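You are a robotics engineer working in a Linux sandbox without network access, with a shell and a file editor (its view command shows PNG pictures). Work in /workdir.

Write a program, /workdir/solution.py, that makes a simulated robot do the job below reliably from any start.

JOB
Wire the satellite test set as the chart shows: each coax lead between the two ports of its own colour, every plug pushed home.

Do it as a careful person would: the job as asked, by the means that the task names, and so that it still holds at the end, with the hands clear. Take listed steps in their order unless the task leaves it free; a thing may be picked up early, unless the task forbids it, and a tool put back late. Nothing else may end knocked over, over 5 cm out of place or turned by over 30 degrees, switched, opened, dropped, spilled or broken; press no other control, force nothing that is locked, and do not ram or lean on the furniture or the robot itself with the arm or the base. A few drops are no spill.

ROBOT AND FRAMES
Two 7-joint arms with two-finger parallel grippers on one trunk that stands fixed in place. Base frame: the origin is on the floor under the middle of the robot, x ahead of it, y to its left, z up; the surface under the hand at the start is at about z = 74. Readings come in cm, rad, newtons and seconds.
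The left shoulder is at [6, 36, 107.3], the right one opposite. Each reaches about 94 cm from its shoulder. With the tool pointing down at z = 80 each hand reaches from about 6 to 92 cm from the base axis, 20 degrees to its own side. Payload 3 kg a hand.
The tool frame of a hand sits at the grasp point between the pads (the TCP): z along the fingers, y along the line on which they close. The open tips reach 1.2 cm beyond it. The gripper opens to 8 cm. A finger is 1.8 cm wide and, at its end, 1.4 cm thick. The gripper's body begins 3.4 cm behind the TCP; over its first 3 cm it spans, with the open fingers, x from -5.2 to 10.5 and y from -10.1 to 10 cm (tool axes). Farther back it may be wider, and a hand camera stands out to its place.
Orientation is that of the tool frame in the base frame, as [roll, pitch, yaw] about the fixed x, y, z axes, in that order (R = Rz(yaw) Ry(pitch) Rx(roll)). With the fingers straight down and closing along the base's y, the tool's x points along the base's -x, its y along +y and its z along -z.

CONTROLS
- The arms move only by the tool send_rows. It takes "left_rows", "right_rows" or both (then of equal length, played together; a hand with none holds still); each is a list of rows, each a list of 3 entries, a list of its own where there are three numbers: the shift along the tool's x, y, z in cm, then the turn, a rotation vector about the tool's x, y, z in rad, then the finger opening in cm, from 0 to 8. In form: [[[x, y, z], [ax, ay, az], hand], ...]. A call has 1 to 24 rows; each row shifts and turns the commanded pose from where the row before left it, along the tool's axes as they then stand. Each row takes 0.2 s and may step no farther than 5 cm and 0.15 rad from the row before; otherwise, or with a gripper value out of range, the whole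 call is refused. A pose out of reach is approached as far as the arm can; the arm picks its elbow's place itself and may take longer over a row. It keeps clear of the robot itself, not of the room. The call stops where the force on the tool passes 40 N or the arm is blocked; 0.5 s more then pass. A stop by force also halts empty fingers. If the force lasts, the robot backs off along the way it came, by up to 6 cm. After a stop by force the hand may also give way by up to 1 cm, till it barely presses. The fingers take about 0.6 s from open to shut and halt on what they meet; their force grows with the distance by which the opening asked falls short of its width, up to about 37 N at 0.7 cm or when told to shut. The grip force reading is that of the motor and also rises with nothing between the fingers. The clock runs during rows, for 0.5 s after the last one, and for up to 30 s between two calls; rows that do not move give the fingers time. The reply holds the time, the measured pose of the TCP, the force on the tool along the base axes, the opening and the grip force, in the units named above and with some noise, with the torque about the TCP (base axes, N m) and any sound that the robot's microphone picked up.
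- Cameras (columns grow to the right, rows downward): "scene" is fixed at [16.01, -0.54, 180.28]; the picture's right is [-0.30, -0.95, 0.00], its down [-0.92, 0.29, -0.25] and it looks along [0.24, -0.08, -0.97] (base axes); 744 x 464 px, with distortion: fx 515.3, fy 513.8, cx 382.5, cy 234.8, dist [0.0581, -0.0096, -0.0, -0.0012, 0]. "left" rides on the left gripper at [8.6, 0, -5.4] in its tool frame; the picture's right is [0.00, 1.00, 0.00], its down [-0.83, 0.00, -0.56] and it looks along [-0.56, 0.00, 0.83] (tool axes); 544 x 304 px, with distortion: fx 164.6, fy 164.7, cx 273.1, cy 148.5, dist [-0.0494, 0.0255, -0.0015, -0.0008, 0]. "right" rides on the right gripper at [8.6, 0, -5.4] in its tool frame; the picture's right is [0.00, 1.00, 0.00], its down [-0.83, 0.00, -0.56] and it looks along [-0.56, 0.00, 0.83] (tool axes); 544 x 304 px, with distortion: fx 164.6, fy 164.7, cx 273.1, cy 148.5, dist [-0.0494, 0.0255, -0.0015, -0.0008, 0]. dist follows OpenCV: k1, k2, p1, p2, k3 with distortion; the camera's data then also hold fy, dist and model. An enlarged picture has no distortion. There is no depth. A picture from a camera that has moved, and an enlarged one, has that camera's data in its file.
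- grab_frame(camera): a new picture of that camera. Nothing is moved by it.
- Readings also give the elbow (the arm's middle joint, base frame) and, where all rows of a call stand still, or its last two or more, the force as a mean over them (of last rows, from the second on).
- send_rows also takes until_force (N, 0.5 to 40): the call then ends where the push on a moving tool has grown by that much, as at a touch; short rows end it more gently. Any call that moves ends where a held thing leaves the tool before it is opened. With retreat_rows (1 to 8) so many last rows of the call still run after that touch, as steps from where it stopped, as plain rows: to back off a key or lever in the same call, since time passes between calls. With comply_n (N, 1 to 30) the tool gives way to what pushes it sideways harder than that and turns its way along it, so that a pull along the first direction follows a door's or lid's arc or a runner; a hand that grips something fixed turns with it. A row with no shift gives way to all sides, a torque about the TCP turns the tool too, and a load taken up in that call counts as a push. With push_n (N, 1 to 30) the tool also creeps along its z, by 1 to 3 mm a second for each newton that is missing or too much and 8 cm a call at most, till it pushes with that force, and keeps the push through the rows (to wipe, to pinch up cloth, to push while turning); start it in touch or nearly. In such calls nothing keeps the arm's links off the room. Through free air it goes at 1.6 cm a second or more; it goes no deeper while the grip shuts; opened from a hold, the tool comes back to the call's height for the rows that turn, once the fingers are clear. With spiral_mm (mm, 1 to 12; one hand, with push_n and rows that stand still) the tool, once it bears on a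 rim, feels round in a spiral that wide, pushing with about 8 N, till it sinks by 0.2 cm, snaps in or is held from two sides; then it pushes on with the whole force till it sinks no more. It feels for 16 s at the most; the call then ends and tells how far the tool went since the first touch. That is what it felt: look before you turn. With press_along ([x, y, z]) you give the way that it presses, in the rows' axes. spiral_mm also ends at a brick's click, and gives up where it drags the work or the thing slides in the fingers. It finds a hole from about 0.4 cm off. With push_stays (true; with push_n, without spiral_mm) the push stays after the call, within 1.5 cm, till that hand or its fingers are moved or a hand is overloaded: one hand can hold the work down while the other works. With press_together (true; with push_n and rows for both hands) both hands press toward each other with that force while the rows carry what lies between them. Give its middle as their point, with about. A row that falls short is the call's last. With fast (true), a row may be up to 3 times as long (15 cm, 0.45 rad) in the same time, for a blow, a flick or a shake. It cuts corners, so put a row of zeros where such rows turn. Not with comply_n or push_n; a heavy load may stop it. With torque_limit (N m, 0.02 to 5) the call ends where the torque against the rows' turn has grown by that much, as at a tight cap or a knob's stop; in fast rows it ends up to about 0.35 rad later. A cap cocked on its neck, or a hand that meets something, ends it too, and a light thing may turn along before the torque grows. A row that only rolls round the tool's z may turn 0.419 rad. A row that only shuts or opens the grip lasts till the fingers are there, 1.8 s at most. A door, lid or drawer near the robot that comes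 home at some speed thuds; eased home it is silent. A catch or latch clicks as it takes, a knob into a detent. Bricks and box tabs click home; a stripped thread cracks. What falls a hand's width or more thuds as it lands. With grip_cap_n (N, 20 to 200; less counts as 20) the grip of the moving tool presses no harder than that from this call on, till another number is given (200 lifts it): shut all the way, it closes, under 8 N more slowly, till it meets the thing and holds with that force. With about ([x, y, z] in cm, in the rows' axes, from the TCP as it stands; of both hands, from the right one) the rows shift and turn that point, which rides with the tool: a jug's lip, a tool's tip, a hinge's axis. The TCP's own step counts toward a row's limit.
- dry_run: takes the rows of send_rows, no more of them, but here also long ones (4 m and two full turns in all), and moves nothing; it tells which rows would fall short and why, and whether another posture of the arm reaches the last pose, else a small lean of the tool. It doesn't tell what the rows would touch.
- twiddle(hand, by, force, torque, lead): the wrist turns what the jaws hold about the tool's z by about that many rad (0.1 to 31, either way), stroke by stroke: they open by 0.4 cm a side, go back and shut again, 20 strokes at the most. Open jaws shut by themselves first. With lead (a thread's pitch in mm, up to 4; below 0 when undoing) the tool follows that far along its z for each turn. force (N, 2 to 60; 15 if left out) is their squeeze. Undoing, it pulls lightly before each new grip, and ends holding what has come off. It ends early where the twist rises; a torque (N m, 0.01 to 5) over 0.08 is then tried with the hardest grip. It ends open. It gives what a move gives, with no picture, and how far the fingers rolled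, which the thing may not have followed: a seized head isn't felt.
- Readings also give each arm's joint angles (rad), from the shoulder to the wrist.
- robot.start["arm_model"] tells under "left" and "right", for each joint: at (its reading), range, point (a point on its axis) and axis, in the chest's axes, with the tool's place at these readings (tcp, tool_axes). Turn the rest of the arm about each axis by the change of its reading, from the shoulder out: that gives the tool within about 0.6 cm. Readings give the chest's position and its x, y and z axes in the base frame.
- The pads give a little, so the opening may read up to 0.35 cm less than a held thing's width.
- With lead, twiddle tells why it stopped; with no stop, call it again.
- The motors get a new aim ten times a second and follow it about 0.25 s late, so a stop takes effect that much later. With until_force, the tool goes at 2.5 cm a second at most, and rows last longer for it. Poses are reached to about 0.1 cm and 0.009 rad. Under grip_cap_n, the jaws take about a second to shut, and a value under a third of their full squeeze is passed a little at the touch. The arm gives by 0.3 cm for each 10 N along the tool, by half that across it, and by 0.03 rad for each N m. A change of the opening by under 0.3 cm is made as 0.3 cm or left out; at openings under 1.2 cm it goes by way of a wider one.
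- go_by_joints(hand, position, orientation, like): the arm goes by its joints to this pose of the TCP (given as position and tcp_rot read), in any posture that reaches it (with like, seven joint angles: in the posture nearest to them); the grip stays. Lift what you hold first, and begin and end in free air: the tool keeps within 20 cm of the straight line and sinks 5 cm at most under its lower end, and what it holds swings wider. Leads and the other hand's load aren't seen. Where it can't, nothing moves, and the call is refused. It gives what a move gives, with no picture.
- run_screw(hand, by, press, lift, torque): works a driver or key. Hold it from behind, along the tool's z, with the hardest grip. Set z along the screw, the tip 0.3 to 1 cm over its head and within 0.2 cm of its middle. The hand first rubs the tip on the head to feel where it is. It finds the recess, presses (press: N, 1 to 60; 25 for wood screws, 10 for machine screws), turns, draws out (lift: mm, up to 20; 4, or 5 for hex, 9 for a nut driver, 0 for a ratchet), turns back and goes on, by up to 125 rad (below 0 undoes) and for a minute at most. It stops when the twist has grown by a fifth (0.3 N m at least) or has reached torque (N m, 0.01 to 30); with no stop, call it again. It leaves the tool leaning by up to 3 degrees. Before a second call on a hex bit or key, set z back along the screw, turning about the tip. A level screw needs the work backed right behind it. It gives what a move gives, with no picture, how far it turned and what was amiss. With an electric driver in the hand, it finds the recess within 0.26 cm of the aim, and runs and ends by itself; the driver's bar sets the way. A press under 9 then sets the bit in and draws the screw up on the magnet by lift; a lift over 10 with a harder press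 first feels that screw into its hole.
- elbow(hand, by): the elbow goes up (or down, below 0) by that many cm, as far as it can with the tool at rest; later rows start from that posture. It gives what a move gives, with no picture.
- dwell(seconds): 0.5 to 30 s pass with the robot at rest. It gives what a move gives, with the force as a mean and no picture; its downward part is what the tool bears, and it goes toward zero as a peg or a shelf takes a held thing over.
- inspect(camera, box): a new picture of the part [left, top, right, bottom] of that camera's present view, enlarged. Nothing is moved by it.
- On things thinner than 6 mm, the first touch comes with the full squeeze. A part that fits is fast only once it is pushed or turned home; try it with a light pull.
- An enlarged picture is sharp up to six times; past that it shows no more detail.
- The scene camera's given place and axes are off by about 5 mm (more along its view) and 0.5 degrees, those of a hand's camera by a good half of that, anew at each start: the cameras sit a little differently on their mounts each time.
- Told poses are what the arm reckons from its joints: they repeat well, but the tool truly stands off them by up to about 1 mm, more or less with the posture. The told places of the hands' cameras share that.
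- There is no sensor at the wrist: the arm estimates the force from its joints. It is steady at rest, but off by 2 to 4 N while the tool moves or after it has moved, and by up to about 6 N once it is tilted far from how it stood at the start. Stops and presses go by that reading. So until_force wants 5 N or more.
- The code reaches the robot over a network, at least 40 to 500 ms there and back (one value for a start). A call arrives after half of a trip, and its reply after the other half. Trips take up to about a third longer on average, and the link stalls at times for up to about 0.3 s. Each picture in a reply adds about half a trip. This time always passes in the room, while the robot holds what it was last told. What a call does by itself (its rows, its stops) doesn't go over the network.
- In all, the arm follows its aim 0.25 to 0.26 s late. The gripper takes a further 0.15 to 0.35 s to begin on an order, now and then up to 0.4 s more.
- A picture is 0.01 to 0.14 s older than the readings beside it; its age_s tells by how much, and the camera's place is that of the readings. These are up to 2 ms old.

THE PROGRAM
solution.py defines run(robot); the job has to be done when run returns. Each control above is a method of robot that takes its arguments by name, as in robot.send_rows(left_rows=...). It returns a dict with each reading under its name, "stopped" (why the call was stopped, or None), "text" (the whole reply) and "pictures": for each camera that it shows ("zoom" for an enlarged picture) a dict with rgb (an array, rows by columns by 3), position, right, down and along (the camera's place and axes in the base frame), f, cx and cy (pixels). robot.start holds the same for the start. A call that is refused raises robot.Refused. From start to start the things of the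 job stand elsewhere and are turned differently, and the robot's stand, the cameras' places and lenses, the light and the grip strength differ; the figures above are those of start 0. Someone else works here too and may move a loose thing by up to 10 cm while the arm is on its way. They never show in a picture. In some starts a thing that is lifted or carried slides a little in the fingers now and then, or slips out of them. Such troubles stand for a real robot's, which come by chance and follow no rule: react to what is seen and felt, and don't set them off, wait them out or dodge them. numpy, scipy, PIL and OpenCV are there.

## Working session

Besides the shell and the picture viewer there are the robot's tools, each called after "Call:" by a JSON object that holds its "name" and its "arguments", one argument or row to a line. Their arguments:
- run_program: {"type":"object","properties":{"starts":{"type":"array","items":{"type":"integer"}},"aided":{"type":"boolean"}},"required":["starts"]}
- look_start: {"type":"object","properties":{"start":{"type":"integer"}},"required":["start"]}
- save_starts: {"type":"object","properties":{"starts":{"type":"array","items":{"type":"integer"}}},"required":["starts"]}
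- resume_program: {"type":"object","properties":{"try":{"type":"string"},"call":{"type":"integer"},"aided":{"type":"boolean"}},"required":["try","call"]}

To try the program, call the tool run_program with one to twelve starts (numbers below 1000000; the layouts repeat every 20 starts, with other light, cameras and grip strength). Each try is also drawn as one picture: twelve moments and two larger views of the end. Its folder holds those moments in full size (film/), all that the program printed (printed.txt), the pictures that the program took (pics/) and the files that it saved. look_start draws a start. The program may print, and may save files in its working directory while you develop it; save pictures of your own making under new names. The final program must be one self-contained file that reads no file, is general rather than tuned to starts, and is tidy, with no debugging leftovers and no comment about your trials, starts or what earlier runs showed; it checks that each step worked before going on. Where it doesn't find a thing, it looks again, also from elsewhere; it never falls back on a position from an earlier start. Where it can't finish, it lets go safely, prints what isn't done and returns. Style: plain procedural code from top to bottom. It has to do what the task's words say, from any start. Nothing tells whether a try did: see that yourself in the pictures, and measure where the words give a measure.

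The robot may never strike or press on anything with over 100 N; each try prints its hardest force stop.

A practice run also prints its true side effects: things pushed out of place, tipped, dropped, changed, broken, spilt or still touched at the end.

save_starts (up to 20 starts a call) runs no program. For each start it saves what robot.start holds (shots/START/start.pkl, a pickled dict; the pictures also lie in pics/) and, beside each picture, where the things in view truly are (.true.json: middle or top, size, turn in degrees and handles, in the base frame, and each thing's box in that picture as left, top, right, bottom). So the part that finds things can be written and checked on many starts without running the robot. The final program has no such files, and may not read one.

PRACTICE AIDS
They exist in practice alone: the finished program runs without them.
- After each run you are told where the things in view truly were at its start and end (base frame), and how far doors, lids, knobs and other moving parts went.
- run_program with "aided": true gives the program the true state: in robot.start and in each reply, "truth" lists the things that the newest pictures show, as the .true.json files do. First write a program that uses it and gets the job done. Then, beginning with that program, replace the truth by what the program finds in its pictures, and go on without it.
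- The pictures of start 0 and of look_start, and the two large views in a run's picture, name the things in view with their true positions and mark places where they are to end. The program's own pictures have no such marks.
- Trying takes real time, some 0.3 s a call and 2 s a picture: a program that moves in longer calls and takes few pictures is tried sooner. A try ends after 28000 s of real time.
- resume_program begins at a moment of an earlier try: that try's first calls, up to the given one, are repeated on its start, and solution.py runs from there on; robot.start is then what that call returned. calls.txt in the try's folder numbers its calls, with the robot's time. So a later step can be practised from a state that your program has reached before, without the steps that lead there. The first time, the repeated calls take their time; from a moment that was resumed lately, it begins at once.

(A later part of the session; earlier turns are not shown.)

```bash
cd /workdir && cat src/d_task.py
```

```text
# ---------------------------------------------------------------- the steps of the job

HANG_HEIGHT = 131.0     # of the hand that holds a hanging lead
HANG_DROP = 32.0        # from that hand down to the free plug
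PICK_TILT, TAKE_TILT = -50.0, 45.0
PICK_HOVER = 7.0        # of the hand over a lying plug while it looks at it
HOVER = 6.0             # of a plug's shoulder over its port while both are measured
SIDE = {'left': 1, 'right': -1}
EASY_LEAN = {'left': 120.0, 'right': 225.0}
LEANS = {'left': np.arange(70, 201, 5.0), 'right': np.arange(160, 291, 5.0)}


def nominal_grip(angle, behind, beside):
    """A held plug in tool axes: its shoulder and axis, for a tool that leans by angle when the plug points down."""
    R = leaning(0.0, angle)
    return np.array([-beside, 0, -behind]) @ R, -UP @ R


PICK_GRIP = nominal_grip(90 + PICK_TILT, 2.0, 0.85)
TAKE_GRIP = nominal_grip(TAKE_TILT, 2.0, 0.8)


def grip_angle(grip):
    return np.degrees(np.arctan2(grip[1][0], grip[1][2]))


def over_port(port, grip, lean, height):
    """The tool's pose that holds the plug upright with its shoulder this high over the port."""
    R = leaning(lean, grip_angle(grip))
    R = turn_onto(R @ grip[1], -UP) @ R
    return port + height * UP - R @ grip[0], R


def plan_insertion(hand, port, grip, near=None):
    """The side to which the hand best leans at this port, the arm's posture there and the cost."""
    plans = []
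    for lean in LEANS[hand]:
        p, R = over_port(port, grip, lean, 0)
        if clearance(p + HAND_POINTS @ R.T).min() > 0:
            q, cost = best_posture(hand, p, R, near)
            plans.append((lean, q, cost + ((lean - EASY_LEAN[hand]) / 40) ** 2))
    return min(plans, key=lambda plan: plan[2], default=(EASY_LEAN[hand], None, np.inf))


def holds_plug(hand):
    return 1.1 < opening(hand) < 1.6


def holds_lead(hand):
    return state['grip'][hand] is not None and 0.15 < opening(hand) < 1.6


def check_grips():
    for hand in HANDS:
        if state['grip'][hand] and not holds_lead(hand):
            raise Setback(f'the lead slipped out of the {hand} hand')


def park_place(hand, shift=(0, 0)):
    return on_board(-7 + shift[0], SIDE[hand] * (27 + shift[1]), 106)


def park(robot, hand, shift=(0, 0)):
    """Takes the hand to where it is out of the way and sees its side of the table."""
    if np.linalg.norm(pose(hand)[0] - park_place(hand, shift)) > 1.5:
        travel(robot, hand, park_place(hand, shift), leaning(180.0, -5))


def survey(robot):
    """Finds the board and the chart; returns the ports of each colour."""
    for x, left_y, right_y in ((46, 22, -20), (40, 36, -4), (55, 8, -32)):
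        for hand, y in (('right', right_y), ('left', left_y))[::1 if right_y < -10 else -1]:
            travel(robot, hand, np.array([x, y, 106.0]), leaning(180.0, -5))
        shots = [look(robot, hand) for hand in HANDS]
        board, quality = locate_board(shots)
        if quality > 0.25:
            state['board'], state['chart'] = board, locate_chart(shots, board)[0]
            return pair_ports(shots, board)
    raise Setback('the test set was not found')


def distinct(fits, least, apart):
    """Those of the fits that score well enough and do not lie on a better one, best first."""
    kept = []
    for fit in sorted(fits, key=lambda fit: -fit[2]):
        if fit[2] > least and all(np.linalg.norm(fit[0] - k[0] - BODY / 2 * (fit[1] - k[1])) > apart for k in kept):
            kept.append(fit)
    return kept


def failed_picks(shoulder):
    """The tilts with which picking a plug at this place has failed."""
    return [tilt for place, tilt in state['failed picks'] if np.linalg.norm(place - shoulder) < 1.2]


def plug_sightings(robot, colour, raised):
    """Looks closely at the likeliest spots on the table or the test set; yields the plugs seen at each, best first."""
    hints = []
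    for hand in HANDS:
        middle, reach = (on_board(0, 0, TABLE), 19) if raised else (on_board(6, SIDE[hand] * 29, TABLE), 30)
        shot = look_closely(robot, hand, middle, 14) if raised else look(robot, hand)
        hints += [(*fit, hand) for fit in lying_plugs(shot, colour, resting_places(shot, middle, reach, raised), 3)]
    for shoulder, _, _, hand in distinct(hints, 0.2, 6.0)[:3]:
        close = look_closely(robot, hand, shoulder, 7.0)
        fits = lying_plugs(close, colour, resting_places(close, shoulder, 7, raised), 4)
        yield distinct([(p, axis, quality - 0.06 * len(failed_picks(p))) for p, axis, quality in fits], 0.27, 1.5)


def find_loose_plugs(robot, colour):
    """Looks for the lead's plugs from one place after another, till one is certain or at least likely."""
    likely = []
    for shift in ((0, 0), (8, -9), (-5, 8)):
        for hand in HANDS:
            park(robot, hand, shift)
        for raised in (False, True):
            for plugs in plug_sightings(robot, colour, raised):
                if plugs and plugs[0][2] > 0.4:
                    return plugs
                likely += plugs
        if distinct(likely, 0.33, 1.5):
            break
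    if not likely:
        raise Setback('no plug of it was found')
    return distinct(likely, 0, 1.5)


def pick_pose(shoulder, axis, tilt, turn):
    """The tool's pose at a lying plug, with the hand leant by tilt and turned off the plug's line by turn."""
    R = leaning(azimuth_of(axis) + turn, tilt)
    if tilt == PICK_TILT:
        return shoulder - 1.5 * axis + 1.5 * heading(azimuth_of(axis) + turn) - R @ PICK_GRIP[0], R
    lowest = 0.9 * abs(R[2, 0]) + 1.2 * abs(R[2, 2])
    return shoulder - BODY / 2 * axis + (lowest + 0.1 - FLAT) * UP, R


def plan_pick(plugs):
    """Which plug to pick, with which hand and how. Only a pick at PICK_TILT holds it so that it can be plugged in."""
    ways = [(PICK_TILT, turn, 0) for turn in (0, -12, 12, -24, 24)]
    ways += [(tilt, flip + turn, 8) for tilt in (-20, 0) for flip in (0, 180) for turn in (0, -24, 24)]
    options = []
    for shoulder, axis, quality in plugs:
        neighbour = min([np.linalg.norm(np.cross(other[0] - shoulder, axis)) for other in plugs
                         if 0 < np.linalg.norm(other[0] - shoulder) < 6], default=9)
        for tilt, turn, cost in ways:
            skew = abs((turn + 90) % 180 - 90)
            width = np.clip(neighbour - 1.6, 2.0, 2.8) + skew / 30
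            cost += skew / 30 + 5 * failed_picks(shoulder).count(tilt) + 25 * max(0, 0.55 - quality)
            cost += 5 * max(0, width / 2 + 2.2 + skew / 40 - neighbour)
            p, R = pick_pose(shoulder, axis, tilt, turn)
            least = cost + shortfall(clearance(p + HAND_POINTS @ R.T)[None], 2.0)[0]
            for hand in HANDS:
                across = 0.2 * max(0, -SIDE[hand] * local(shoulder, state['board'])[1])
                options.append((least + across, cost + across, hand, shoulder, axis, tilt, turn, width))
    best_cost, best = 30, None
    for least, cost, hand, shoulder, axis, tilt, turn, width in sorted(options, key=lambda option: option[0]):
        if least < best_cost:
            p, R = pick_pose(shoulder, axis, tilt, turn)
            q, effort = best_posture(hand, p, R, other=joints(OTHER[hand]))
            effort += best_posture(hand, p + PICK_HOVER * UP, R, q)[1]
            if cost + effort < best_cost:
                best_cost, best = cost + effort, (hand, shoulder, axis, tilt, turn, width, q)
    if best is None:
        raise Setback('its plugs lie where no hand can get at them')
    return best


def pick(robot, colour):
    """Picks one of the lead's plugs up from where it lies."""
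    hand, shoulder, axis, tilt, turn, width, q = plan_pick(find_loose_plugs(robot, colour))
    state['failed picks'].append((shoulder, tilt))
    p, R = pick_pose(shoulder, axis, tilt, turn)
    travel(robot, hand, p + PICK_HOVER * UP, R, q)
    middle = shoulder - BODY / 2 * axis
    close = look_closely(robot, hand, middle, 4.0)
    steps = np.arange(-1.5, 1.6, 0.25)
    fits = [fit for fit in lying_plugs(close, colour, middle + grid(steps, steps, [0]), 2) if fit[1] @ axis > 0.9]
    if not fits or fits[0][2] < 0.25:
        raise Setback('the plug is no longer where it was seen')
    shoulder, axis, _ = fits[0]
    p, R = pick_pose(shoulder, axis, tilt, turn)
    reach(robot, hand, p + 2 * UP, R, width)
    move(robot, hand, p, R, step=0.5, until_force=9)
    if pose(hand)[0][2] - p[2] > 0.6:
        raise Setback('the fingers came down on something')
    move(robot, hand, width=0)
    if not holds_plug(hand):
        raise Setback('the fingers missed the plug')
    axis = heading(azimuth_of(axis) + turn - 180 * round(turn / 180))
    state['grip'][hand] = PICK_GRIP if tilt == PICK_TILT else (BODY / 2 * axis @ R, axis @ R)
    state['failed picks'].pop()
    move(robot, hand, p + PICK_HOVER * UP, R)
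    check_grips()


def hang_pose(spot, lean):
    """The holding hand's pose that lets the free plug hang at this spot."""
    return spot + HANG_DROP * UP + 4 * heading(lean), leaning(lean, 90 + PICK_TILT)


def plan_hang(holder, plans):
    """Where the lead is to hang, over the bare table beside the test set, and each hand's lean and posture there."""
    taker = OTHER[holder]
    options = []
    for x, y in grid([-6, 0], [25, 30]):
        spot = on_board(x, SIDE[holder] * y, HANG_HEIGHT - HANG_DROP)
        takes = [(lean, *best_posture(taker, *over_port(spot, TAKE_GRIP, lean, 0), plans[taker][1]))
                 for lean in EASY_LEAN[taker] + np.array([-10, 5, 20]) * SIDE[holder]]
        take = min(takes, key=lambda plan: plan[2])
        for turn in (0, 20, 40):
            lean = EASY_LEAN[holder] + turn * SIDE[holder]
            q, cost = best_posture(holder, *hang_pose(spot, lean), plans[holder][1], take[1])
            options.append((cost + take[2] + turn / 30 - y / 5, spot, {holder: (lean, q), taker: take[:2]}))
    return min(options, key=lambda option: option[0])[1:]


def hanging_plug(robot, hand, colour, guess, radius):
    """The shoulder, axis and score of the plug that hangs near guess."""
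    shot = look_closely(robot, hand, guess + 1.2 * UP, radius + 2.5)
    view = unit(guess - shot['position'])
    toward = unit(view * [1, 1, 0])
    across = np.cross(toward, UP)
    steps = np.arange(-radius, radius + 0.1, 0.2)
    rays = guess + 1.2 * UP + grid(steps, steps) @ [across, np.cross(across, view)] - shot['position']
    axes = unit(-UP + grid(np.arange(-0.6, 0.61, 0.15)) * across)
    fits = []
    for scale in 1 + np.linspace(-1, 1, 3) * radius / 2 / np.linalg.norm(guess - shot['position']):
        for shoulder, axis in spot_plugs(shot, colour, shot['position'] + scale * rays, axes, 2):
            fits.append(refine_plug(shot, colour, shoulder, axis, toward, [0.3, 0.15, radius / 5, 5, 6]))
    return max(fits, key=lambda fit: fit[2])


def wait(robot, seconds):
    take_readings(robot.dwell(seconds=seconds))
    check_grips()


def take_hanging_plug(robot, holder, colour, plans):
    """Lifts the lead till it hangs free, and takes its lower plug with the other hand."""
    taker = OTHER[holder]
    spot, ways = plan_hang(holder, plans)
    p, R = pose(holder)
    if p[2] < HANG_HEIGHT - 10:
        travel(robot, holder, (0.7 * p + 0.3 * spot) * [1, 1, 0] + (HANG_HEIGHT - 6) * UP, R)
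        check_grips()
    travel(robot, holder, *hang_pose(spot, ways[holder][0]), ways[holder][1])
    check_grips()
    lean, q = ways[taker]
    move(robot, taker, width=6)
    for radius, turn, below in ((6, 0, 3), (8, 0, 3), (11, 15, 5), (11, -15, -4)):
        p, R = over_port(spot, TAKE_GRIP, lean + turn, -below)
        if np.linalg.norm(p + 11 * heading(lean + turn) - pose(taker)[0]) > 1:
            travel(robot, taker, p + 11 * heading(lean + turn), R, q)
        wait(robot, 6)
        shoulder, axis, quality = hanging_plug(robot, taker, colour, spot, radius)
        if quality > 0.42:
            break
    else:
        raise Setback('the hanging plug was not seen')
    lean += turn
    for _ in range(8):
        p, R = over_port(shoulder, TAKE_GRIP, lean, -0.8 * below)
        if np.linalg.norm(p + 5 * heading(lean) - pose(taker)[0]) > 2:
            reach(robot, taker, p + 5 * heading(lean), R)
            check_grips()
        else:
            wait(robot, 2)
        seen, axis, quality = hanging_plug(robot, taker, colour, shoulder, 3.0)
        if quality > 0.3:
            moved, shoulder = np.linalg.norm(seen - shoulder), seen
            if moved < 0.4:
                break
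    else:
        raise Setback('the hanging plug did not come to rest')
    reach(robot, taker, *over_port(shoulder - 1.6 * (axis + UP), TAKE_GRIP, lean, 0), 4, step=1.0)
    move(robot, taker, width=0)
    if not holds_plug(taker):
        raise Setback('the fingers missed the hanging plug')
    state['grip'][taker] = TAKE_GRIP


def carry_to_ports(robot, ports, plans):
    """Carries the lead in both hands to over its ports, so that the right hand can go down to its port."""
    places = {'right': ports['right'], 'left': ports['right'] + 16 * unit((ports['left'] - ports['right']) * [1, 1, 0])}
    move_hands(robot, {hand: over_port(places[hand], TAKE_GRIP, plans[hand][0], 21) for hand in HANDS}, step=3.0)
    check_grips()


def fit_held_plug(shot, colour, shoulder, axis, closing):
    """The pose of a plug that has been seen or taken at this pose between fingers that close along closing."""
    normal = np.cross(axis, closing)
    tries = grid(np.arange(-1.5, 1.6, 0.1), np.arange(-0.9, 1, 0.3), np.radians(np.arange(-24, 25, 8.0)), [0, 22.5])
    axes = np.cos(tries[:, 2:3]) * axis + np.sin(tries[:, 2:3]) * normal
    shoulders = shoulder + tries[:, :2] @ [axis, normal] + 1.6 * (axes - axis)
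    scores = edge_score(shot, shoulders, axes, tries[:, 3], 3.0, True) + 0.4 * tint_score(shot, colour, shoulders, axes, 3.0, True)
    i = (scores - 0.2 * tries[:, 2] ** 2).argmax()
    return refine_plug(shot, colour, shoulders[i], axes[i], normal, [0.1, 0.06, 0.3, 1.5, 7], True)


def measure_grip(robot, hand, colour):
    """Fits the held plug in the hand's own picture; returns its shoulder and axis in tool axes."""
    if not holds_plug(hand) or not 15 < grip_angle(state['grip'][hand]) < 65:
        raise BadGrip(hand)
    p, R = pose(hand)
    shoulder, axis = p + R @ state['grip'][hand][0], R @ state['grip'][hand][1]
    shot = look_closely(robot, hand, shoulder - 1.35 * axis, 2.9)
    shoulder, axis, quality = fit_held_plug(shot, colour, shoulder, axis, R[:, 1])
    if quality < 0.25:
        raise BadGrip(hand)
    state['grip'][hand] = (shoulder - p) @ R, axis @ R
    return state['grip'][hand]


def shoulder_of(hand):
    p, R = pose(hand)
    return p + R @ state['grip'][hand][0]


def push_home(robot, hand, port, lean):
    """Lowers the plug onto the port and pushes; tells how that went: 'home', 'missed' or 'stuck'."""
    grip = state['grip'][hand]
    move(robot, hand, *over_port(port, grip, lean, BARREL + 0.4))
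    check_grips()
    reply = move(robot, hand, *over_port(port, grip, lean, -1.2), step=0.2, until_force=26)
    if 'snap' in str(reply.get('heard')):
        return 'home'
    return 'missed' if shoulder_of(hand)[2] - port[2] > BARREL - 0.3 else 'stuck'


def insert(robot, hand, colour, port):
    """Measures the plug and its port, and pushes the plug home."""
    for misses in ([(0, 0), (0.18, 0), (-0.18, 0)], [(0, 0), (0, 0.15), (0, -0.15)], [(0, 0), (0.36, 0), (-0.36, 0)]):
        lean, q, cost = plan_insertion(hand, port, state['grip'][hand], joints(hand))
        if cost > 20:
            raise BadGrip(hand)
        travel(robot, hand, *over_port(port, state['grip'][hand], lean, HOVER), q)
        check_grips()
        found, quality = locate_port(look_closely(robot, hand, port, 2.0), port)
        if quality < 0.2:
            raise Setback('its port is hidden')
        before = state['grip'][hand]
        if abs(grip_angle(measure_grip(robot, hand, colour)) - grip_angle(before)) > 6:
            continue
        ways = heading(np.array([lean, lean + 90]))
        for miss in misses:
            result = push_home(robot, hand, found + (state['aim'][hand] + miss) @ ways, lean)
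            if result != 'missed':
                break
        if result == 'home':
            state['aim'][hand] += 0.4 * (ways @ (shoulder_of(hand) - found) - state['aim'][hand])
            state['home'][colour, hand] = np.r_[shoulder_of(hand)[:2], found[2]]
            return
        move(robot, hand, pose(hand)[0] + 4 * UP)
        check_grips()
    raise BadGrip(hand)


def let_go(robot, hand):
    """Opens the fingers and draws the hand back and up."""
    move(robot, hand, width=max(2.4, opening(hand)))
    state['grip'][hand] = None
    p, R = pose(hand)
    move(robot, hand, p - 3.5 * R[:, 2], step=1.5)
    move(robot, hand, p - 6 * R[:, 2] + np.clip(100 - p[2], 0, 12) * UP)


def unplug(robot, hand, colour):
    """Takes a plug out of its port again, so that the lead's other end can be lifted by it."""
    port = state['home'].pop((colour, hand))
    lean, q, _ = plan_insertion(hand, port, PICK_GRIP)
    p, R = over_port(port, PICK_GRIP, lean, 0)
    state['home'][colour, hand] = port
    travel(robot, hand, p - 6 * R[:, 2] + 8 * UP, R, q)
    reach(robot, hand, p - 3.5 * R[:, 2], R, 2.5)
    move(robot, hand, p, R, step=0.5, until_force=10)
    move(robot, hand, width=0)
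    if not holds_plug(hand):
        raise Setback('the fingers missed the plug that was to come out again')
    del state['home'][colour, hand]
    state['grip'][hand] = PICK_GRIP
    move(robot, hand, p + 3 * UP, R, step=0.4)
    move(robot, hand, p + 14 * UP, R)
    check_grips()


def carry_on(robot, colour, ports):
    """Wires one lead, from whatever state it is in."""
    grips, home = state['grip'], [hand for hand in HANDS if (colour, hand) in state['home']]
    if len(home) == 1 and not any(grips.values()):
        unplug(robot, home.pop(), colour)
    if not home:
        plans = {hand: plan_insertion(hand, ports[hand], TAKE_GRIP) for hand in HANDS}
        if not any(grips.values()):
            pick(robot, colour)
        if not all(grips.values()):
            take_hanging_plug(robot, 'left' if grips['left'] else 'right', colour, plans)
        carry_to_ports(robot, ports, plans)
        for hand in HANDS:
            measure_grip(robot, hand, colour)
    for hand in ('right', 'left'):
        if grips[hand]:
            insert(robot, hand, colour, ports[hand])
            let_go(robot, hand)
            park(robot, hand)


def regroup(robot, setback):
    """After a setback: lets go of what is lost or badly held, and takes the empty hands out of the way."""
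    empty = [hand for hand in HANDS if not holds_lead(hand)]
    if isinstance(setback, BadGrip):
        if not empty:
            move_hands(robot, {hand: (pose(hand)[0] + (118 - pose(hand)[0][2]) * UP, pose(hand)[1]) for hand in HANDS})
        empty.append(setback.hand)
    for hand in empty:
        state['grip'][hand] = None
        if np.linalg.norm(pose(hand)[0] - park_place(hand)) > 1.5:
            let_go(robot, hand)
    for hand in empty:
        park(robot, hand)


def wire(robot, colour, ports):
    """Wires one lead; returns None, or why it could not be done."""
    state['lead'], trouble = colour, None
    for _ in range(8):
        try:
            if trouble:
                regroup(robot, trouble)
            return carry_on(robot, colour, ports)
        except Setback as setback:
            trouble = setback
    return trouble


def work(robot, pairs):
    for colour, ports in pairs.items():
        trouble = wire(robot, colour, ports)
        if trouble:
            print(f'The {colour} lead is not wired: {trouble}.')
            return


def run(robot):
    state.clear()
    state.update({'readings': dict(robot.start), 'offset': {}, 'mount': {}, 'home': {}, 'failed picks': [], 'pops': 0,
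                  'grip': dict.fromkeys(HANDS), 'width': dict.fromkeys(HANDS, 8.0), 'chance': np.random.default_rng(1),
                  'aim': {hand: np.array([0.17, 0.0]) for hand in HANDS},
                  'board': np.array([150.0, 50, 0]), 'chart': np.array([300.0, 0, 0])})
    calibrate(robot)
    work(robot, survey(robot))
```

```bash
cd /workdir && cat src/z_debug.py mk.sh res.sh dev.py mont.py; ls; ls runs
```

```text
# ---- development instrumentation
import time as _time, pickle as _pickle, sys as _sys
np.set_printoptions(precision=2, suppress=True, linewidth=220)
_n = {'call': 0, 'pic': 0, 'truth': None, 't0': _time.time()}
def _log(*a):
    head = f"[{_n['call']} {state['readings']['t']:.0f}s]"
    with open('log.txt', 'a') as f: print(head, *a, file=f)
    if a[0] in ('SETBACK', 'REGROUP SETBACK', 'END', 'home', '    WIDTH') or (a[0] == 'push' and a[2] != 'HOME'): print(head, ' '.join(map(str, a))[:110], flush=True)
class _Robot:
    def __init__(s, r): s.r = r; s.start = r.start; s.Refused = r.Refused
    def __getattr__(s, k):
        def f(**kw):
            try: out = getattr(s.r, k)(**kw)
            except s.r.Refused as e:
                _log('REFUSED', k, str(e)[:200]); raise
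            _n['call'] += 1
            if out.get('truth'): _n['truth'] = out['truth']
            if (out.get('stopped') or out.get('heard')) and kw.get('until_force', 0) < 20:
                h = 'left' if 'left_rows' in kw or kw.get('hand') == 'left' else 'right'
                _log('   ', k, h, str(out.get('stopped'))[:16]+str(out.get('stopped'))[-25:], 'heard', out.get('heard'), 'F', out.get(h + '_wrist_force'))
            if 'left_joint angles' in out and state['board'][0] < 100:
                B = {h: chain(h, np.array(out[h + '_joint angles']))[2][0] for h in HANDS}
                gap = (np.linalg.norm(B['left'][:, None] - B['right'], axis=-1) - BALL_RADII[:, None] - BALL_RADII).min()
                for h in HANDS:
                    if h + '_rows' in kw or kw.get('hand') == h:
                        c = np.minimum(clearance(B[h][:12]), B[h][:12, 2] - 74) - LINK_RADII; q = np.array(out[h + '_joint angles'])
                        room = np.minimum(q - JOINT_RANGE[:, 0], JOINT_RANGE[:, 1] - q).min()
                        if c.min() < 1.5 or gap < 1 or room < 0.1: _log('    TIGHT', k, h, f'link {c.argmin()} {c.min():.1f} gap {gap:.1f} room {room:.2f}', q)
            if k == 'go_by_joints':
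                dq = np.abs(np.array(out[kw['hand'] + '_joint angles']) - kw['like']).max()
                if dq > 0.25: _log('    posture differs', dq)
            for h in HANDS:
                if state['grip'][h] and h + '_gripper_width' in out and abs(out[h + '_gripper_width'] - opening(h)) > 0.05 and state['width'][h] == 0:
                    _log('    WIDTH', h, opening(h), '->', out[h + '_gripper_width'], 'in', k, kw.get('hand'))
            return out
        return f
def _true(colour, near):
    T = _n['truth']
    if not T: return ''
    T = T['things'] if isinstance(T, dict) else T
    c = [t for t in T if t['name'] == colour + ' coax plug']
    if not c: return 'no truth'
    t = min(c, key=lambda t: np.linalg.norm(np.array(t['centre']) - near))
    return f"err {near - t['centre']} true tilt {t['tilt']} yaw {t['yaw']}"
def _overlay(shot, pts, name):
    im = shot['rgb'].copy()
    for u in project(shot, pts.reshape(-1, 3)): cv2.circle(im, tuple(int(v) for v in np.clip(u.round(), -9, 999)), 1, (0, 255, 255), -1)
    cv2.imwrite(f"o_{_n['call']:03d}_{name}.png", im[..., ::-1])
def _plugpts(shot, s, a, held=False):
    rolls = np.arange(-22, 23, 1.0); n = len(rolls)
    roll = rolls[edge_score(shot, np.tile(s, (n, 1)), np.tile(a, (n, 1)), rolls, 1.0, held).argmax()]
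    _n['roll'] = roll
    return plug_points(shot, plug_edges(held), s[None], a[None], np.array([roll]))[0][0]
def _wrap(name, after):
    f = globals()[name]
    def g(*a, **k):
        r = f(*a, **k); after(r, *a, **k); return r
    globals()[name] = g
def _keep(r, *a, **k): _n['shot'] = r
def _save(kind, **d):
    shot = {k: v for k, v in _n['shot'].items() if isinstance(k, str)}
    _pickle.dump(dict(d, shot=shot, truth=_n['truth'], poses={h: pose(h) for h in HANDS}), open(f"d_{_n['call']:03d}_{kind}.pkl", 'wb'))
_wrap('look_closely', _keep); _wrap('look', _keep)
_q = {}
_wrap('refine_plug', lambda r, *a, **k: _q.update(q=r[2]))
_wrap('calibrate', lambda r, *a: _log('offset', state['offset']))
_wrap('survey', lambda r, *a: _log('board', state['board'], 'chart', state['chart']))
_wrap('find_loose_plugs', lambda r, robot, c: _log('found', c, [(f[0].round(1).tolist(), round(azimuth_of(f[1])), round(float(f[2]), 2)) for f in r]))
_wrap('pick', lambda r, robot, c: _log('picked', c, [(h, opening(h)) for h in HANDS if state['grip'][h]]))
def _tilt(a): return f"tilt {np.degrees(np.arccos(-a[2])):.1f} az {azimuth_of(a):.0f}"
def _hang(r, robot, hand, colour, guess, radius):
    s, a, q = r; _overlay(_n['shot'], _plugpts(_n['shot'], s, a), 'hang'); _save('hang', colour=colour, hand=hand, guess=guess, radius=radius, fit=r)
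    _log('hang', colour, s, 'off', s - guess, _tilt(a), 'q', round(q, 2), _true(colour, s - 1.235 * a))
_wrap('hanging_plug', _hang)
def _grip(r, robot, hand, colour):
    p, R = pose(hand); s, a = p + R @ r[0], R @ r[1]
    _overlay(_n['shot'], _plugpts(_n['shot'], s, a, True), 'grip'); _save('grip', colour=colour, hand=hand, grip=r)
    ang = np.degrees(np.arctan2(r[1][0], r[1][2])); v = leaning(0.0, ang) @ r[0]
    _log('grip', hand, f"angle {ang:.1f} side {np.degrees(r[1][1]):.1f} behind {-v[2]:.2f} beside {-v[0]:.2f} y {v[1]:.2f} w {opening(hand)} roll {_n['roll']:.0f} q {_q['q']:.2f}", _tilt(a), _true(colour, s - 1.235 * a))
_wrap('measure_grip', _grip)
def _port(r, shot, guess):
    _n['found'] = r[0]
    _overlay(shot, np.vstack([r[0] + ring_points(HOLE_RADIUS, 12), r[0] + ring_points(RING_RADIUS, 24) - 0.05 * UP]), 'port'); _save('port', guess=guess, fit=r)
    _log('port', r[0], 'off', r[0] - guess, 'q', round(float(r[1]), 2))
_wrap('locate_port', _port)
_wrap('push_home', lambda r, robot, hand, port, lean: _log('push', hand, r.upper(), 'lean', lean, 'shoulder-aim', shoulder_of(hand) - port, 'ahead/aside of found', heading(np.array([lean, lean + 90])) @ (shoulder_of(hand) - _n['found']), 'F', state['readings'][hand + '_wrist_force']))
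_wrap('plan_pick', lambda r, plugs: _log('plan pick', r[0], r[1], r[3], r[4], round(float(r[5]), 1)))
_co = carry_on
def _dump():
    st = {k: v for k, v in state.items() if k != 'readings'}
    _pickle.dump((st, _n['pairs']), open(f"s_{_n['call']:03d}.pkl", 'wb'))
_wrap('pair_ports', lambda r, *a: _n.update(pairs=r))
class _Fatal(Exception): pass
_seen = []
def carry_on(*a):
    _dump()
    try: return _co(*a)
    except Setback as e:
        _log('SETBACK', a[1], e); _seen.append((a[1], str(e)[:25]))
        if _seen.count(_seen[-1]) >= 3: raise _Fatal(e)
        raise
_rg = regroup
def regroup(*a):
    try: return _rg(*a)
    except Setback as e:
        _log('REGROUP SETBACK', e); raise
_run = run
def run(robot):
    try: _run(_Robot(robot))
    except (Setback, _Fatal) as e: _log('END', e)
    _log('home', len(state['home']), 'pops', state['pops'], 'real', round(_time.time() - _n['t0']), _time.ctime())
#!/bin/bash
cd /workdir; cat src/a_head.py src/b_vision.py src/c_arm.py src/d_task.py src/z_debug.py $@ > solution.py; python -c "import solution"
#!/bin/bash
# res.sh RUN CALL [extra]: builds a solution that resumes from the saved state
cd /workdir
cat > /tmp/z_res.py <<F

def _run(robot):
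    st, pairs = _pickle.load(open('/workdir/runs/$1/s_$(printf %03d $2).pkl', 'rb'))
    state.clear(); state.update(st); state['readings'] = dict(robot.start); _n['call'] = $2; _n['pairs'] = pairs
    take_readings(robot.dwell(seconds=0.5))
    work(robot, pairs)
F
./mk.sh /tmp/z_res.py $3
import json, numpy as np, cv2
from PIL import Image
np.set_printoptions(precision=2, suppress=True, linewidth=200)
def load(p):
    p=p.replace('.png','')
    c=json.load(open(p+'.json'))
    for k in ('position','right','down','along','dist'):
        if k in c: c[k]=np.array(c[k],float)
    c['rgb']=np.array(Image.open(p+'.png').convert('RGB'))
    return c
def ray(c,uv):
    uv=np.array(uv,float).reshape(-1,1,2)
    K=np.array([[c['f'],0,c['cx']],[0,c.get('fy',c['f']),c['cy']],[0,0,1]])
    n=cv2.undistortPoints(uv,K,c.get('dist',np.zeros(5))).reshape(-1,2)
    d=n[:,:1]*c['right']+n[:,1:]*c['down']+c['along']
    return d/np.linalg.norm(d,axis=1,keepdims=True)
def hit(c,uv,axis,val):
    d=ray(c,uv); t=(val-c['position'][axis])/d[:,axis]
    return c['position']+d*t[:,None]
def tri(obs):
    A=np.zeros((3,3)); b=np.zeros(3)
    for c,uv in obs:
        d=ray(c,uv)[0]; M=np.eye(3)-np.outer(d,d); A+=M; b+=M@c['position']
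    return np.linalg.solve(A,b)
from lib0 import project
def top(c, z, x0, x1, y0, y1, s):
    xs=np.arange(x1,x0,-1/s); ys=np.arange(y1,y0,-1/s)
    X,Y=np.meshgrid(xs,ys,indexing='ij')
    P=np.stack([X,Y,np.full_like(X,z)],-1).reshape(-1,3)
    uv=project(c,P); uv[((P-c['position'])@c['along'])<1]=-100
    uv=uv.reshape(X.shape+(2,)).astype(np.float32)
    return cv2.remap(c['rgb'],uv[...,0],uv[...,1],cv2.INTER_LINEAR)
def grid(im,x0,x1,y0,y1,s,step=10):
    im=im.copy()
    for x in range(int(np.ceil(x0/step))*step,int(x1)+1,step):
        v=int((x1-x)*s); im[v:v+1,::3]=(0,255,255); cv2.putText(im,str(x),(0,v),0,0.35,(0,255,255))
    for y in range(int(np.ceil(y0/step))*step,int(y1)+1,step):
        u=int((y1-y)*s); im[::3,u:u+1]=(0,255,255); cv2.putText(im,str(y),(u,10),0,0.35,(0,255,255))
    return im
import sys
from PIL import Image, ImageDraw
def mont(files, out, cols=2, scale=1.0):
    ims=[Image.open(f).convert('RGB') for f in files]
    ims=[i.resize((int(i.width*scale),int(i.height*scale)),Image.LANCZOS) for i in ims]
    w=max(i.width for i in ims); h=max(i.height for i in ims)
    M=Image.new('RGB',(w*cols,h*((len(ims)+cols-1)//cols)))
    d=ImageDraw.Draw(M)
    for k,(i,f) in enumerate(zip(ims,files)):
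        M.paste(i,((k%cols)*w,(k//cols)*h)); d.text(((k%cols)*w+3,(k//cols)*h+3),f.split('/')[-1],fill=(255,0,255))
    M.save(out)
if __name__=='__main__':
    mont(sys.argv[4:],sys.argv[1],int(sys.argv[2]),float(sys.argv[3]))
arm.py
boards.pkl
dev.py
ex1.py
ex2.py
ex3.py
fits.pkl
kin.py
lib0.py
lib1.py
mk.sh
mock.py
mont.py
ov.py
pics
res.sh
rows.pkl
runs
shots
solution.py
src
src_v1
start0
t1.py
t10.py
t11.py
t12.py
t13.py
t14.py
t15.py
t16.py
t17.py
t18.py
t2.py
t3.py
t4.py
t5.py
t6.py
t7.py
t8.py
t9.py
tv.py
v
002_start0
003_start0
004_start0
005_start0
006_start0
007_start0
008_start0
009_start0
010_start1
010_start10
010_start12
010_start14
010_start17
010_start18
010_start2
010_start3
010_start4
010_start5
010_start7
010_start9
011_start0
012_start0
013_start0
014_start0
015_start0
016_start2
017_start22
018_start22
019_start21
019_start23
019_start24
019_start25
```

```bash
cd /workdir && for s in 21 23; do echo == $s; cut -c1-210 runs/019_start$s/log.txt | grep -v "^\[[0-9]* [0-9]*s\] \(plan\|picked\)" | tail -n 48; done
```

```text
== 21
[73 138s] hang black [52.14 38.21 98.93] off [0.03 0.07 0.02] tilt 1.7 az 162 q 0.69 err [-0.22 -0.3  -0.14] true tilt 2 yaw -43.0
[77 147s] grip left angle 39.0 side 0.4 behind 2.02 beside 0.71 y -0.15 w 1.3 roll 1 q 0.70 tilt 6.0 az -70 err [ 0.1   0.18 -0.1 ] true tilt 6 yaw 128.0
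[78 147s] grip right angle 45.1 side -0.2 behind 1.86 beside 1.12 y -0.09 w 1.27 roll 0 q 0.75 tilt 0.1 az -131 err [-0.07  0.01 -0.04] true tilt 0 yaw -72.0
[80 151s] port [59.71  4.61 77.78] off [0.18 0.42 0.08] q 0.69
[81 151s] grip right angle 44.9 side -0.1 behind 1.86 beside 1.14 y -0.06 w 1.27 roll 0 q 0.72 tilt 0.2 az 82 err [-0.08 -0.1  -0.04] true tilt 0 yaw -32.0
[83 155s] push right MISSED lean 260.0 shoulder-aim [-0.    0.03  1.1 ] ahead/aside of found [ 0.1  -0.01] F [0.1, 1.2, 1.1]
[85 160s] push right HOME lean 260.0 shoulder-aim [-0.   -0.02 -0.03] ahead/aside of found [0.33 0.  ] F [-0.1, 1.7, 1.7]
[91 168s] port [60.61 21.11 80.05] off [ 0.33 -0.07 -0.15] q 0.66
[92 168s] grip left angle 39.2 side 0.2 behind 1.97 beside 0.69 y -0.14 w 1.3 roll 1 q 0.74 tilt 0.4 az 169 err [ 0.05  0.15 -0.07] true tilt 1 yaw 127.0
[94 174s] push left HOME lean 105.0 shoulder-aim [-0.05  0.16  0.18] ahead/aside of found [0.33 0.  ] F [-1.4, -0.4, 0.0]
[101 181s] found yellow [([57.1, -16.2, 74.7], 118, 0.63), ([61.3, -14.0, 74.7], 119, 0.6)]
[113 214s] hang yellow [ 52.32 -19.57  99.31] off [0.71 0.46 0.31] tilt 4.1 az -99 q 0.61 err [ 0.04  0.02 -0.06] true tilt 2 yaw -124.0
[115 218s] hang yellow [ 52.26 -19.27  99.19] off [-0.06  0.3  -0.12] tilt 2.4 az -114 q 0.62 err [-0.02  0.27 -0.18] true tilt 2 yaw -124.0
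[119 227s] grip left angle 43.8 side -1.0 behind 2.03 beside 0.94 y -0.17 w 1.35 roll -21 q 0.47 tilt 1.7 az -103 err [ 0.07  0.13 -0.1 ] true tilt 2 yaw -114.0
[120 227s] grip right angle 39.8 side -0.0 behind 2.00 beside 0.65 y -0.07 w 1.3 roll -1 q 0.60 tilt 5.6 az 72 err [-0.13 -0.09 -0.09] true tilt 6 yaw 92.0
[122 230s] port [59.72  0.81 77.78] off [0.2  0.23 0.08] q 0.67
[123 230s] grip right angle 39.2 side -0.3 behind 2.00 beside 0.72 y -0.05 w 1.3 roll 0 q 0.50 tilt 1.0 az 33 err [-0.11 -0.05 -0.01] true tilt 1 yaw 82.0
[125 236s] push right HOME lean 240.0 shoulder-aim [ 0.01  0.03 -0.  ] ahead/aside of found [ 0.18 -0.  ] F [-0.6, 1.4, 1.7]
[131 247s] port [49.73 21.36 80.19] off [ 0.24  0.13 -0.01] q 0.56
[132 247s] grip left angle 43.4 side -0.9 behind 2.02 beside 1.05 y -0.08 w 1.35 roll -20 q 0.59 tilt 0.3 az -28 err [ 0.07  0.11 -0.07] true tilt 0 yaw -114.0
[134 253s] push left HOME lean 110.0 shoulder-aim [ 0.03 -0.16 -0.11] ahead/aside of found [0.08 0.03] F [-0.3, -3.6, 0.0]
[141 260s] found green [([38.3, 36.8, 74.7], -77, 0.63), ([43.0, 37.9, 74.7], -77, 0.57)]
[153 294s] hang green [53.36 40.42 98.92] off [ 1.46  0.45 -0.08] tilt 4.1 az 97 q 0.69 err [-0.23 -0.27 -0.14] true tilt 4 yaw -10.0
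[155 297s] hang green [53.56 40.73 99.  ] off [0.2  0.31 0.08] tilt 6.5 az 84 q 0.72 err [-0.06 -0.01 -0.07] true tilt 4 yaw -10.0
[159 306s] grip left angle 46.6 side -2.0 behind 1.93 beside 0.54 y -0.03 w 1.3 roll 22 q 0.48 tilt 2.4 az 156 err [-0.05  0.43 -0.16] true tilt 4 yaw 128.0
[160 306s] grip right angle 41.8 side -0.0 behind 2.06 beside 0.97 y -0.04 w 1.3 roll -3 q 0.71 tilt 3.6 az 64 err [-0.09 -0.08  0.  ] true tilt 4 yaw -4.0
[162 309s] port [59.74 -2.68 77.77] off [0.24 0.34 0.07] q 0.68
[163 309s] grip right angle 41.5 side -0.4 behind 2.05 beside 0.96 y -0.08 w 1.3 roll -2 q 0.68 tilt 0.6 az 7 err [-0.1   0.   -0.05] true tilt 1 yaw -4.0
[165 315s] push right HOME lean 245.0 shoulder-aim [0.01 0.09 0.03] ahead/aside of found [ 0.11 -0.03] F [-1.7, 0.5, 0.9]
[171 324s] port [56.99 21.22 80.12] off [ 0.31  0.02 -0.08] q 0.59
[172 324s] grip left angle 40.6 side 0.2 behind 1.94 beside 0.79 y -0.17 w 1.3 roll 2 q 0.61 tilt 6.3 az -56 err [ 0.13  0.14 -0.06] true tilt 6 yaw 128.0
[174 326s] port [56.97 21.24 80.11] off [ 0.28  0.05 -0.09] q 0.61
[175 326s] grip left angle 41.5 side 0.1 behind 1.99 beside 0.77 y -0.13 w 1.3 roll 2 q 0.60 tilt 1.1 az 112 err [ 0.06  0.22 -0.04] true tilt 0 yaw 128.0
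[177 332s] push left HOME lean 105.0 shoulder-aim [ 0.    0.04 -0.02] ahead/aside of found [ 0.21 -0.  ] F [1.8, -1.7, 0.0]
[184 339s] found white [([43.1, -12.6, 74.7], 67, 0.7), ([47.5, -14.5, 74.7], 67, 0.66)]
[196 375s] hang white [ 53.1  -19.    99.36] off [1.48 1.03 0.36] tilt 2.7 az 138 q 0.65 err [-0.16  1.16 -0.3 ] true tilt 2 yaw -141.0
[198 379s] hang white [ 53.23 -19.09  99.36] off [ 0.13 -0.09 -0.01] tilt 3.8 az 124 q 0.67 err [-0.03  1.04 -0.31] true tilt 2 yaw -141.0
[200 384s] SETBACK white the fingers missed the hanging plug
[209 403s] hang white [ 52.54 -19.35  98.86] off [ 0.92  0.68 -0.14] tilt 3.7 az 126 q 0.64 err [-0.22  1.39 -0.31] true tilt 3 yaw -140.0
[211 408s] hang white [ 52.7  -19.8   98.88] off [ 0.17 -0.45  0.02] tilt 2.6 az 140 q 0.68 err [-0.06  0.97 -0.29] true tilt 3 yaw -140.0
[213 413s] hang white [ 52.71 -19.82  98.89] off [ 0.01 -0.02  0.01] tilt 2.3 az 142 q 0.67 err [-0.05  0.95 -0.27] true tilt 3 yaw -140.0
[215 419s] SETBACK white the fingers missed the hanging plug
[224 438s] hang white [ 52.45 -19.83  98.84] off [ 0.83  0.2  -0.16] tilt 3.7 az 133 q 0.65 err [-0.2   1.32 -0.33] true tilt 4 yaw -140.0
[226 445s] hang white [ 52.61 -20.43  98.94] off [ 0.16 -0.6   0.1 ] tilt 1.9 az 171 q 0.68 err [-0.05  0.77 -0.23] true tilt 4 yaw -140.0
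[228 451s] hang white [ 52.6  -20.32  98.9 ] off [-0.01  0.1  -0.03] tilt 2.2 az 156 q 0.67 err [-0.06  0.86 -0.26] true tilt 4 yaw -140.0
[230 456s] SETBACK white the fingers missed the hanging plug
[230 456s] END the fingers missed the hanging plug
[230 456s] home 8 pops 0 real 977 Fri Dec 25 13:10:02 2026
== 23
[236 426s]     send_rows right NoneNone heard pop F [-0.2, -2.6, 0.0]
[243 448s] hang white [ 55.85 -29.8   99.61] off [-0.79  0.22  0.61] tilt 26.1 az -38 q 0.48 err [ 0.12  0.23 -0.18] true tilt 30 yaw -110.0
[245 453s] hang white [ 55.4  -28.55 101.22] off [-0.45  1.26  1.61] tilt 40.0 az 87 q 0.19 err [-0.34 -0.14  1.27] true tilt 30 yaw -111.0
[247 457s] hang white [ 56.26 -29.21  99.7 ] off [0.41 0.6  0.09] tilt 19.1 az -16 q 0.27 err [ 0.17  0.11 -0.04] true tilt 30 yaw -111.0
[249 461s] hang white [ 56.25 -29.15  99.68] off [0.4  0.65 0.07] tilt 22.4 az -27 q 0.21 err [ 0.13  0.26 -0.08] true tilt 30 yaw -111.0
[251 466s] hang white [ 56.37 -32.23 102.6 ] off [ 0.52 -2.43  2.99] tilt 32.6 az 75 q 0.22 err [ 0.49 -3.68  2.74] true tilt 30 yaw -111.0
[253 470s] hang white [ 56.26 -29.18  99.68] off [0.41 0.62 0.07] tilt 19.7 az -19 q 0.3 err [ 0.16  0.16 -0.05] true tilt 30 yaw -111.0
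[255 475s] hang white [ 56.25 -29.09  99.67] off [0.4  0.71 0.06] tilt 20.3 az -19 q 0.22 err [ 0.14  0.25 -0.08] true tilt 30 yaw -111.0
[257 479s] hang white [ 56.26 -29.23  99.7 ] off [0.41 0.58 0.1 ] tilt 19.1 az -16 q 0.26 err [ 0.18  0.09 -0.03] true tilt 30 yaw -111.0
[259 483s] hang white [ 56.26 -29.17  99.68] off [0.41 0.63 0.07] tilt 20.7 az -22 q 0.24 err [ 0.15  0.19 -0.06] true tilt 30 yaw -111.0
[259 483s] SETBACK white the hanging plug did not come to rest
[268 504s] hang white [ 56.23 -28.97  99.57] off [-0.41  1.05  0.57] tilt 22.9 az -28 q 0.33 err [ 0.11  0.45 -0.2 ] true tilt 30 yaw -111.0
[270 514s] hang white [ 56.44 -33.88 102.87] off [-0.2  -3.86  3.87] tilt 33.2 az 72 q 0.4 err [ 0.53 -5.32  3.  ] true tilt 30 yaw -111.0
[273 525s] hang white [ 49.56 -38.67 101.71] off [-7.07 -8.65  2.71] tilt 32.3 az 33 q 0.39 err [-6.69 -9.83  1.86] true tilt 30 yaw -111.0
[276 536s] hang white [ 53.7  -44.2  101.02] off [ -2.94 -14.17   2.02] tilt 33.0 az 4 q 0.53 err [ -2.67 -15.05   1.15] true tilt 30 yaw -111.0
[278 540s] hang white [ 54.45 -43.2  101.95] off [0.75 1.   0.93] tilt 36.2 az 2 q 0.26 err [ 0.22 -1.52  0.15] true tilt 33 yaw -81.0
[280 544s] hang white [ 54.65 -43.23 101.89] off [0.95 0.96 0.87] tilt 37.7 az -24 q 0.27 err [-0.03 -2.92  0.27] true tilt 30 yaw -62.0
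[282 548s] hang white [ 54.65 -43.71 101.81] off [0.94 0.48 0.79] tilt 36.4 az -16 q 0.26 err [-0.06 -3.51  0.2 ] true tilt 30 yaw -62.0
[284 552s] hang white [ 54.64 -42.91 101.94] off [0.94 1.28 0.92] tilt 38.3 az -29 q 0.28 err [-0.03 -2.54  0.31] true tilt 30 yaw -62.0
[286 557s] hang white [ 52.4  -50.74 103.21] off [-1.3  -6.54  2.19] tilt 36.0 az 29 q 0.45 err [ -2.23 -11.09   1.6 ] true tilt 30 yaw -62.0
[287 559s] SETBACK white the left hand was held up (None)
[296 578s] hang white [ 56.45 -29.17  99.36] off [-0.19  0.86  0.36] tilt 24.8 az -25 q 0.31 err [ 0.08  0.35 -0.22] true tilt 30 yaw -108.0
[298 587s] hang white [ 56.8  -37.68 104.01] off [ 0.16 -7.66  5.01] tilt 21.9 az -7 q 0.4 err [ 0.44 -8.32  4.46] true tilt 30 yaw -108.0
[301 597s] hang white [ 49.33 -28.41  97.36] off [-7.31  1.62 -1.64] tilt 26.7 az 16 q 0.41 err [-7.1   0.74 -2.24] true tilt 30 yaw -108.0
[304 608s] hang white [ 53.85 -44.19 100.74] off [ -2.78 -14.17   1.74] tilt 32.9 az -17 q 0.58 err [ -2.69 -14.7    1.08] true tilt 30 yaw -108.0
[306 613s] hang white [ 51.82 -42.94 103.6 ] off [-2.04  1.25  2.86] tilt 40.5 az 34 q 0.28 err [-2.75 -8.79  2.43] true tilt 43 yaw -42.0
[308 617s] hang white [ 51.15 -41.04 102.5 ] off [-2.7   3.15  1.76] tilt 10.4 az 44 q 0.23 err [-2.91 -3.3   2.22] true tilt 30 yaw -67.0
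[310 622s] hang white [ 55.77 -41.87 102.83] off [1.91 2.32 2.09] tilt 11.6 az 33 q 0.16 err [ 1.66 -4.1   2.54] true tilt 30 yaw -67.0
[312 626s] hang white [ 52.61 -46.54 101.6 ] off [-1.24 -2.35  0.86] tilt 41.9 az 16 q 0.2 err [-2.08 -8.86  1.02] true tilt 30 yaw -67.0
[314 631s] hang white [ 51.03 -41.37 102.49] off [-2.82  2.82  1.75] tilt 9.2 az 43 q 0.2 err [-3.01 -3.61  2.21] true tilt 30 yaw -67.0
[316 637s] hang white [ 50.94 -42.02 102.67] off [-2.91  2.17  1.93] tilt 10.0 az -75 q 0.21 err [-3.01 -3.92  2.38] true tilt 30 yaw -67.0
[318 642s] hang white [ 51.13 -41.07 102.49] off [-2.72  3.12  1.75] tilt 12.9 az 52 q 0.22 err [-2.94 -3.39  2.19] true tilt 30 yaw -67.0
[320 647s] hang white [ 51.16 -41.03 102.48] off [-2.69  3.16  1.74] tilt 13.0 az 51 q 0.22 err [-2.91 -3.35  2.09] true tilt 30 yaw -67.0
[320 647s] SETBACK white the hanging plug did not come to rest
[329 670s] hang white [ 56.48 -29.05  99.32] off [-0.16  0.97  0.32] tilt 23.9 az -23 q 0.31 err [ 0.12  0.44 -0.25] true tilt 30 yaw -108.0
[331 682s] hang white [ 56.37 -28.4   99.16] off [-0.27  1.63  0.16] tilt 22.1 az -14 q 0.29 err [ 0.02  1.02 -0.4 ] true tilt 30 yaw -108.0
[334 694s] hang white [ 53.12 -42.28  90.54] off [ -3.51 -12.25  -8.46] tilt 19.7 az -170 q 0.44 err [ -2.37 -12.91  -9.  ] true tilt 30 yaw -108.0
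[336 700s] hang white [ 49.64 -42.97  88.36] off [-3.48 -0.69 -2.18] tilt 24.4 az 137 q 0.2 err [ -5.89 -14.02 -11.21] true tilt 30 yaw -108.0
[338 706s] hang white [ 49.87 -43.4   88.8 ] off [-3.25 -1.12 -1.74] tilt 30.0 az 134 q 0.17 err [ -5.6  -14.54 -10.83] true tilt 30 yaw -108.0
[340 711s] hang white [ 49.96 -43.84  88.89] off [-3.16 -1.56 -1.65] tilt 26.9 az 139 q 0.15 err [ -5.52 -14.91 -10.71] true tilt 30 yaw -108.0
[342 716s] hang white [ 49.98 -43.91  88.91] off [-3.14 -1.63 -1.63] tilt 25.6 az 141 q 0.17 err [ -5.51 -14.94 -10.67] true tilt 30 yaw -108.0
[344 722s] hang white [ 50.   -44.01  88.93] off [-3.13 -1.73 -1.61] tilt 25.2 az 142 q 0.15 err [ -5.49 -15.03 -10.65] true tilt 30 yaw -108.0
[346 727s] hang white [ 49.85 -43.31  88.79] off [-3.27 -1.03 -1.75] tilt 27.6 az 136 q 0.16 err [ -5.64 -14.41 -10.82] true tilt 30 yaw -108.0
[348 732s] hang white [ 49.96 -44.15  88.64] off [-3.17 -1.88 -1.9 ] tilt 18.6 az 164 q 0.16 err [ -5.57 -14.97 -10.89] true tilt 30 yaw -108.0
[350 738s] hang white [ 49.78 -43.21  88.62] off [-3.34 -0.93 -1.92] tilt 24.7 az 142 q 0.14 err [ -5.71 -14.22 -10.96] true tilt 30 yaw -108.0
[350 738s] SETBACK white the hanging plug did not come to rest
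[350 738s] END the hanging plug did not come to rest
[350 738s] home 8 pops 1 real 1732 Fri Dec 25 13:22:37 2026
```

```bash
cd /workdir && ls runs/019_start21 | grep -v "^d_\|^s_" | tr '\n' ' '; python mont.py v/m.png 2 1.5 runs/019_start21/o_198_hang.png runs/019_start21/o_213_hang.png runs/019_start21/o_115_hang.png runs/019_start21/o_155_hang.png
```

```text
calls.txt film film.png log.txt o_021_hang.png o_023_hang.png o_027_grip.png o_028_grip.png o_030_port.png o_031_grip.png o_039_port.png o_040_grip.png o_071_hang.png o_073_hang.png o_077_grip.png o_078_grip.png o_080_port.png o_081_grip.png o_091_port.png o_092_grip.png o_113_hang.png o_115_hang.png o_119_grip.png o_120_grip.png o_122_port.png o_123_grip.png o_131_port.png o_132_grip.png o_153_hang.png o_155_hang.png o_159_grip.png o_160_grip.png o_162_port.png o_163_grip.png o_171_port.png o_172_grip.png o_174_port.png o_175_grip.png o_196_hang.png o_198_hang.png o_209_hang.png o_211_hang.png o_213_hang.png o_224_hang.png o_226_hang.png o_228_hang.png pics printed.txt solution.py 
```

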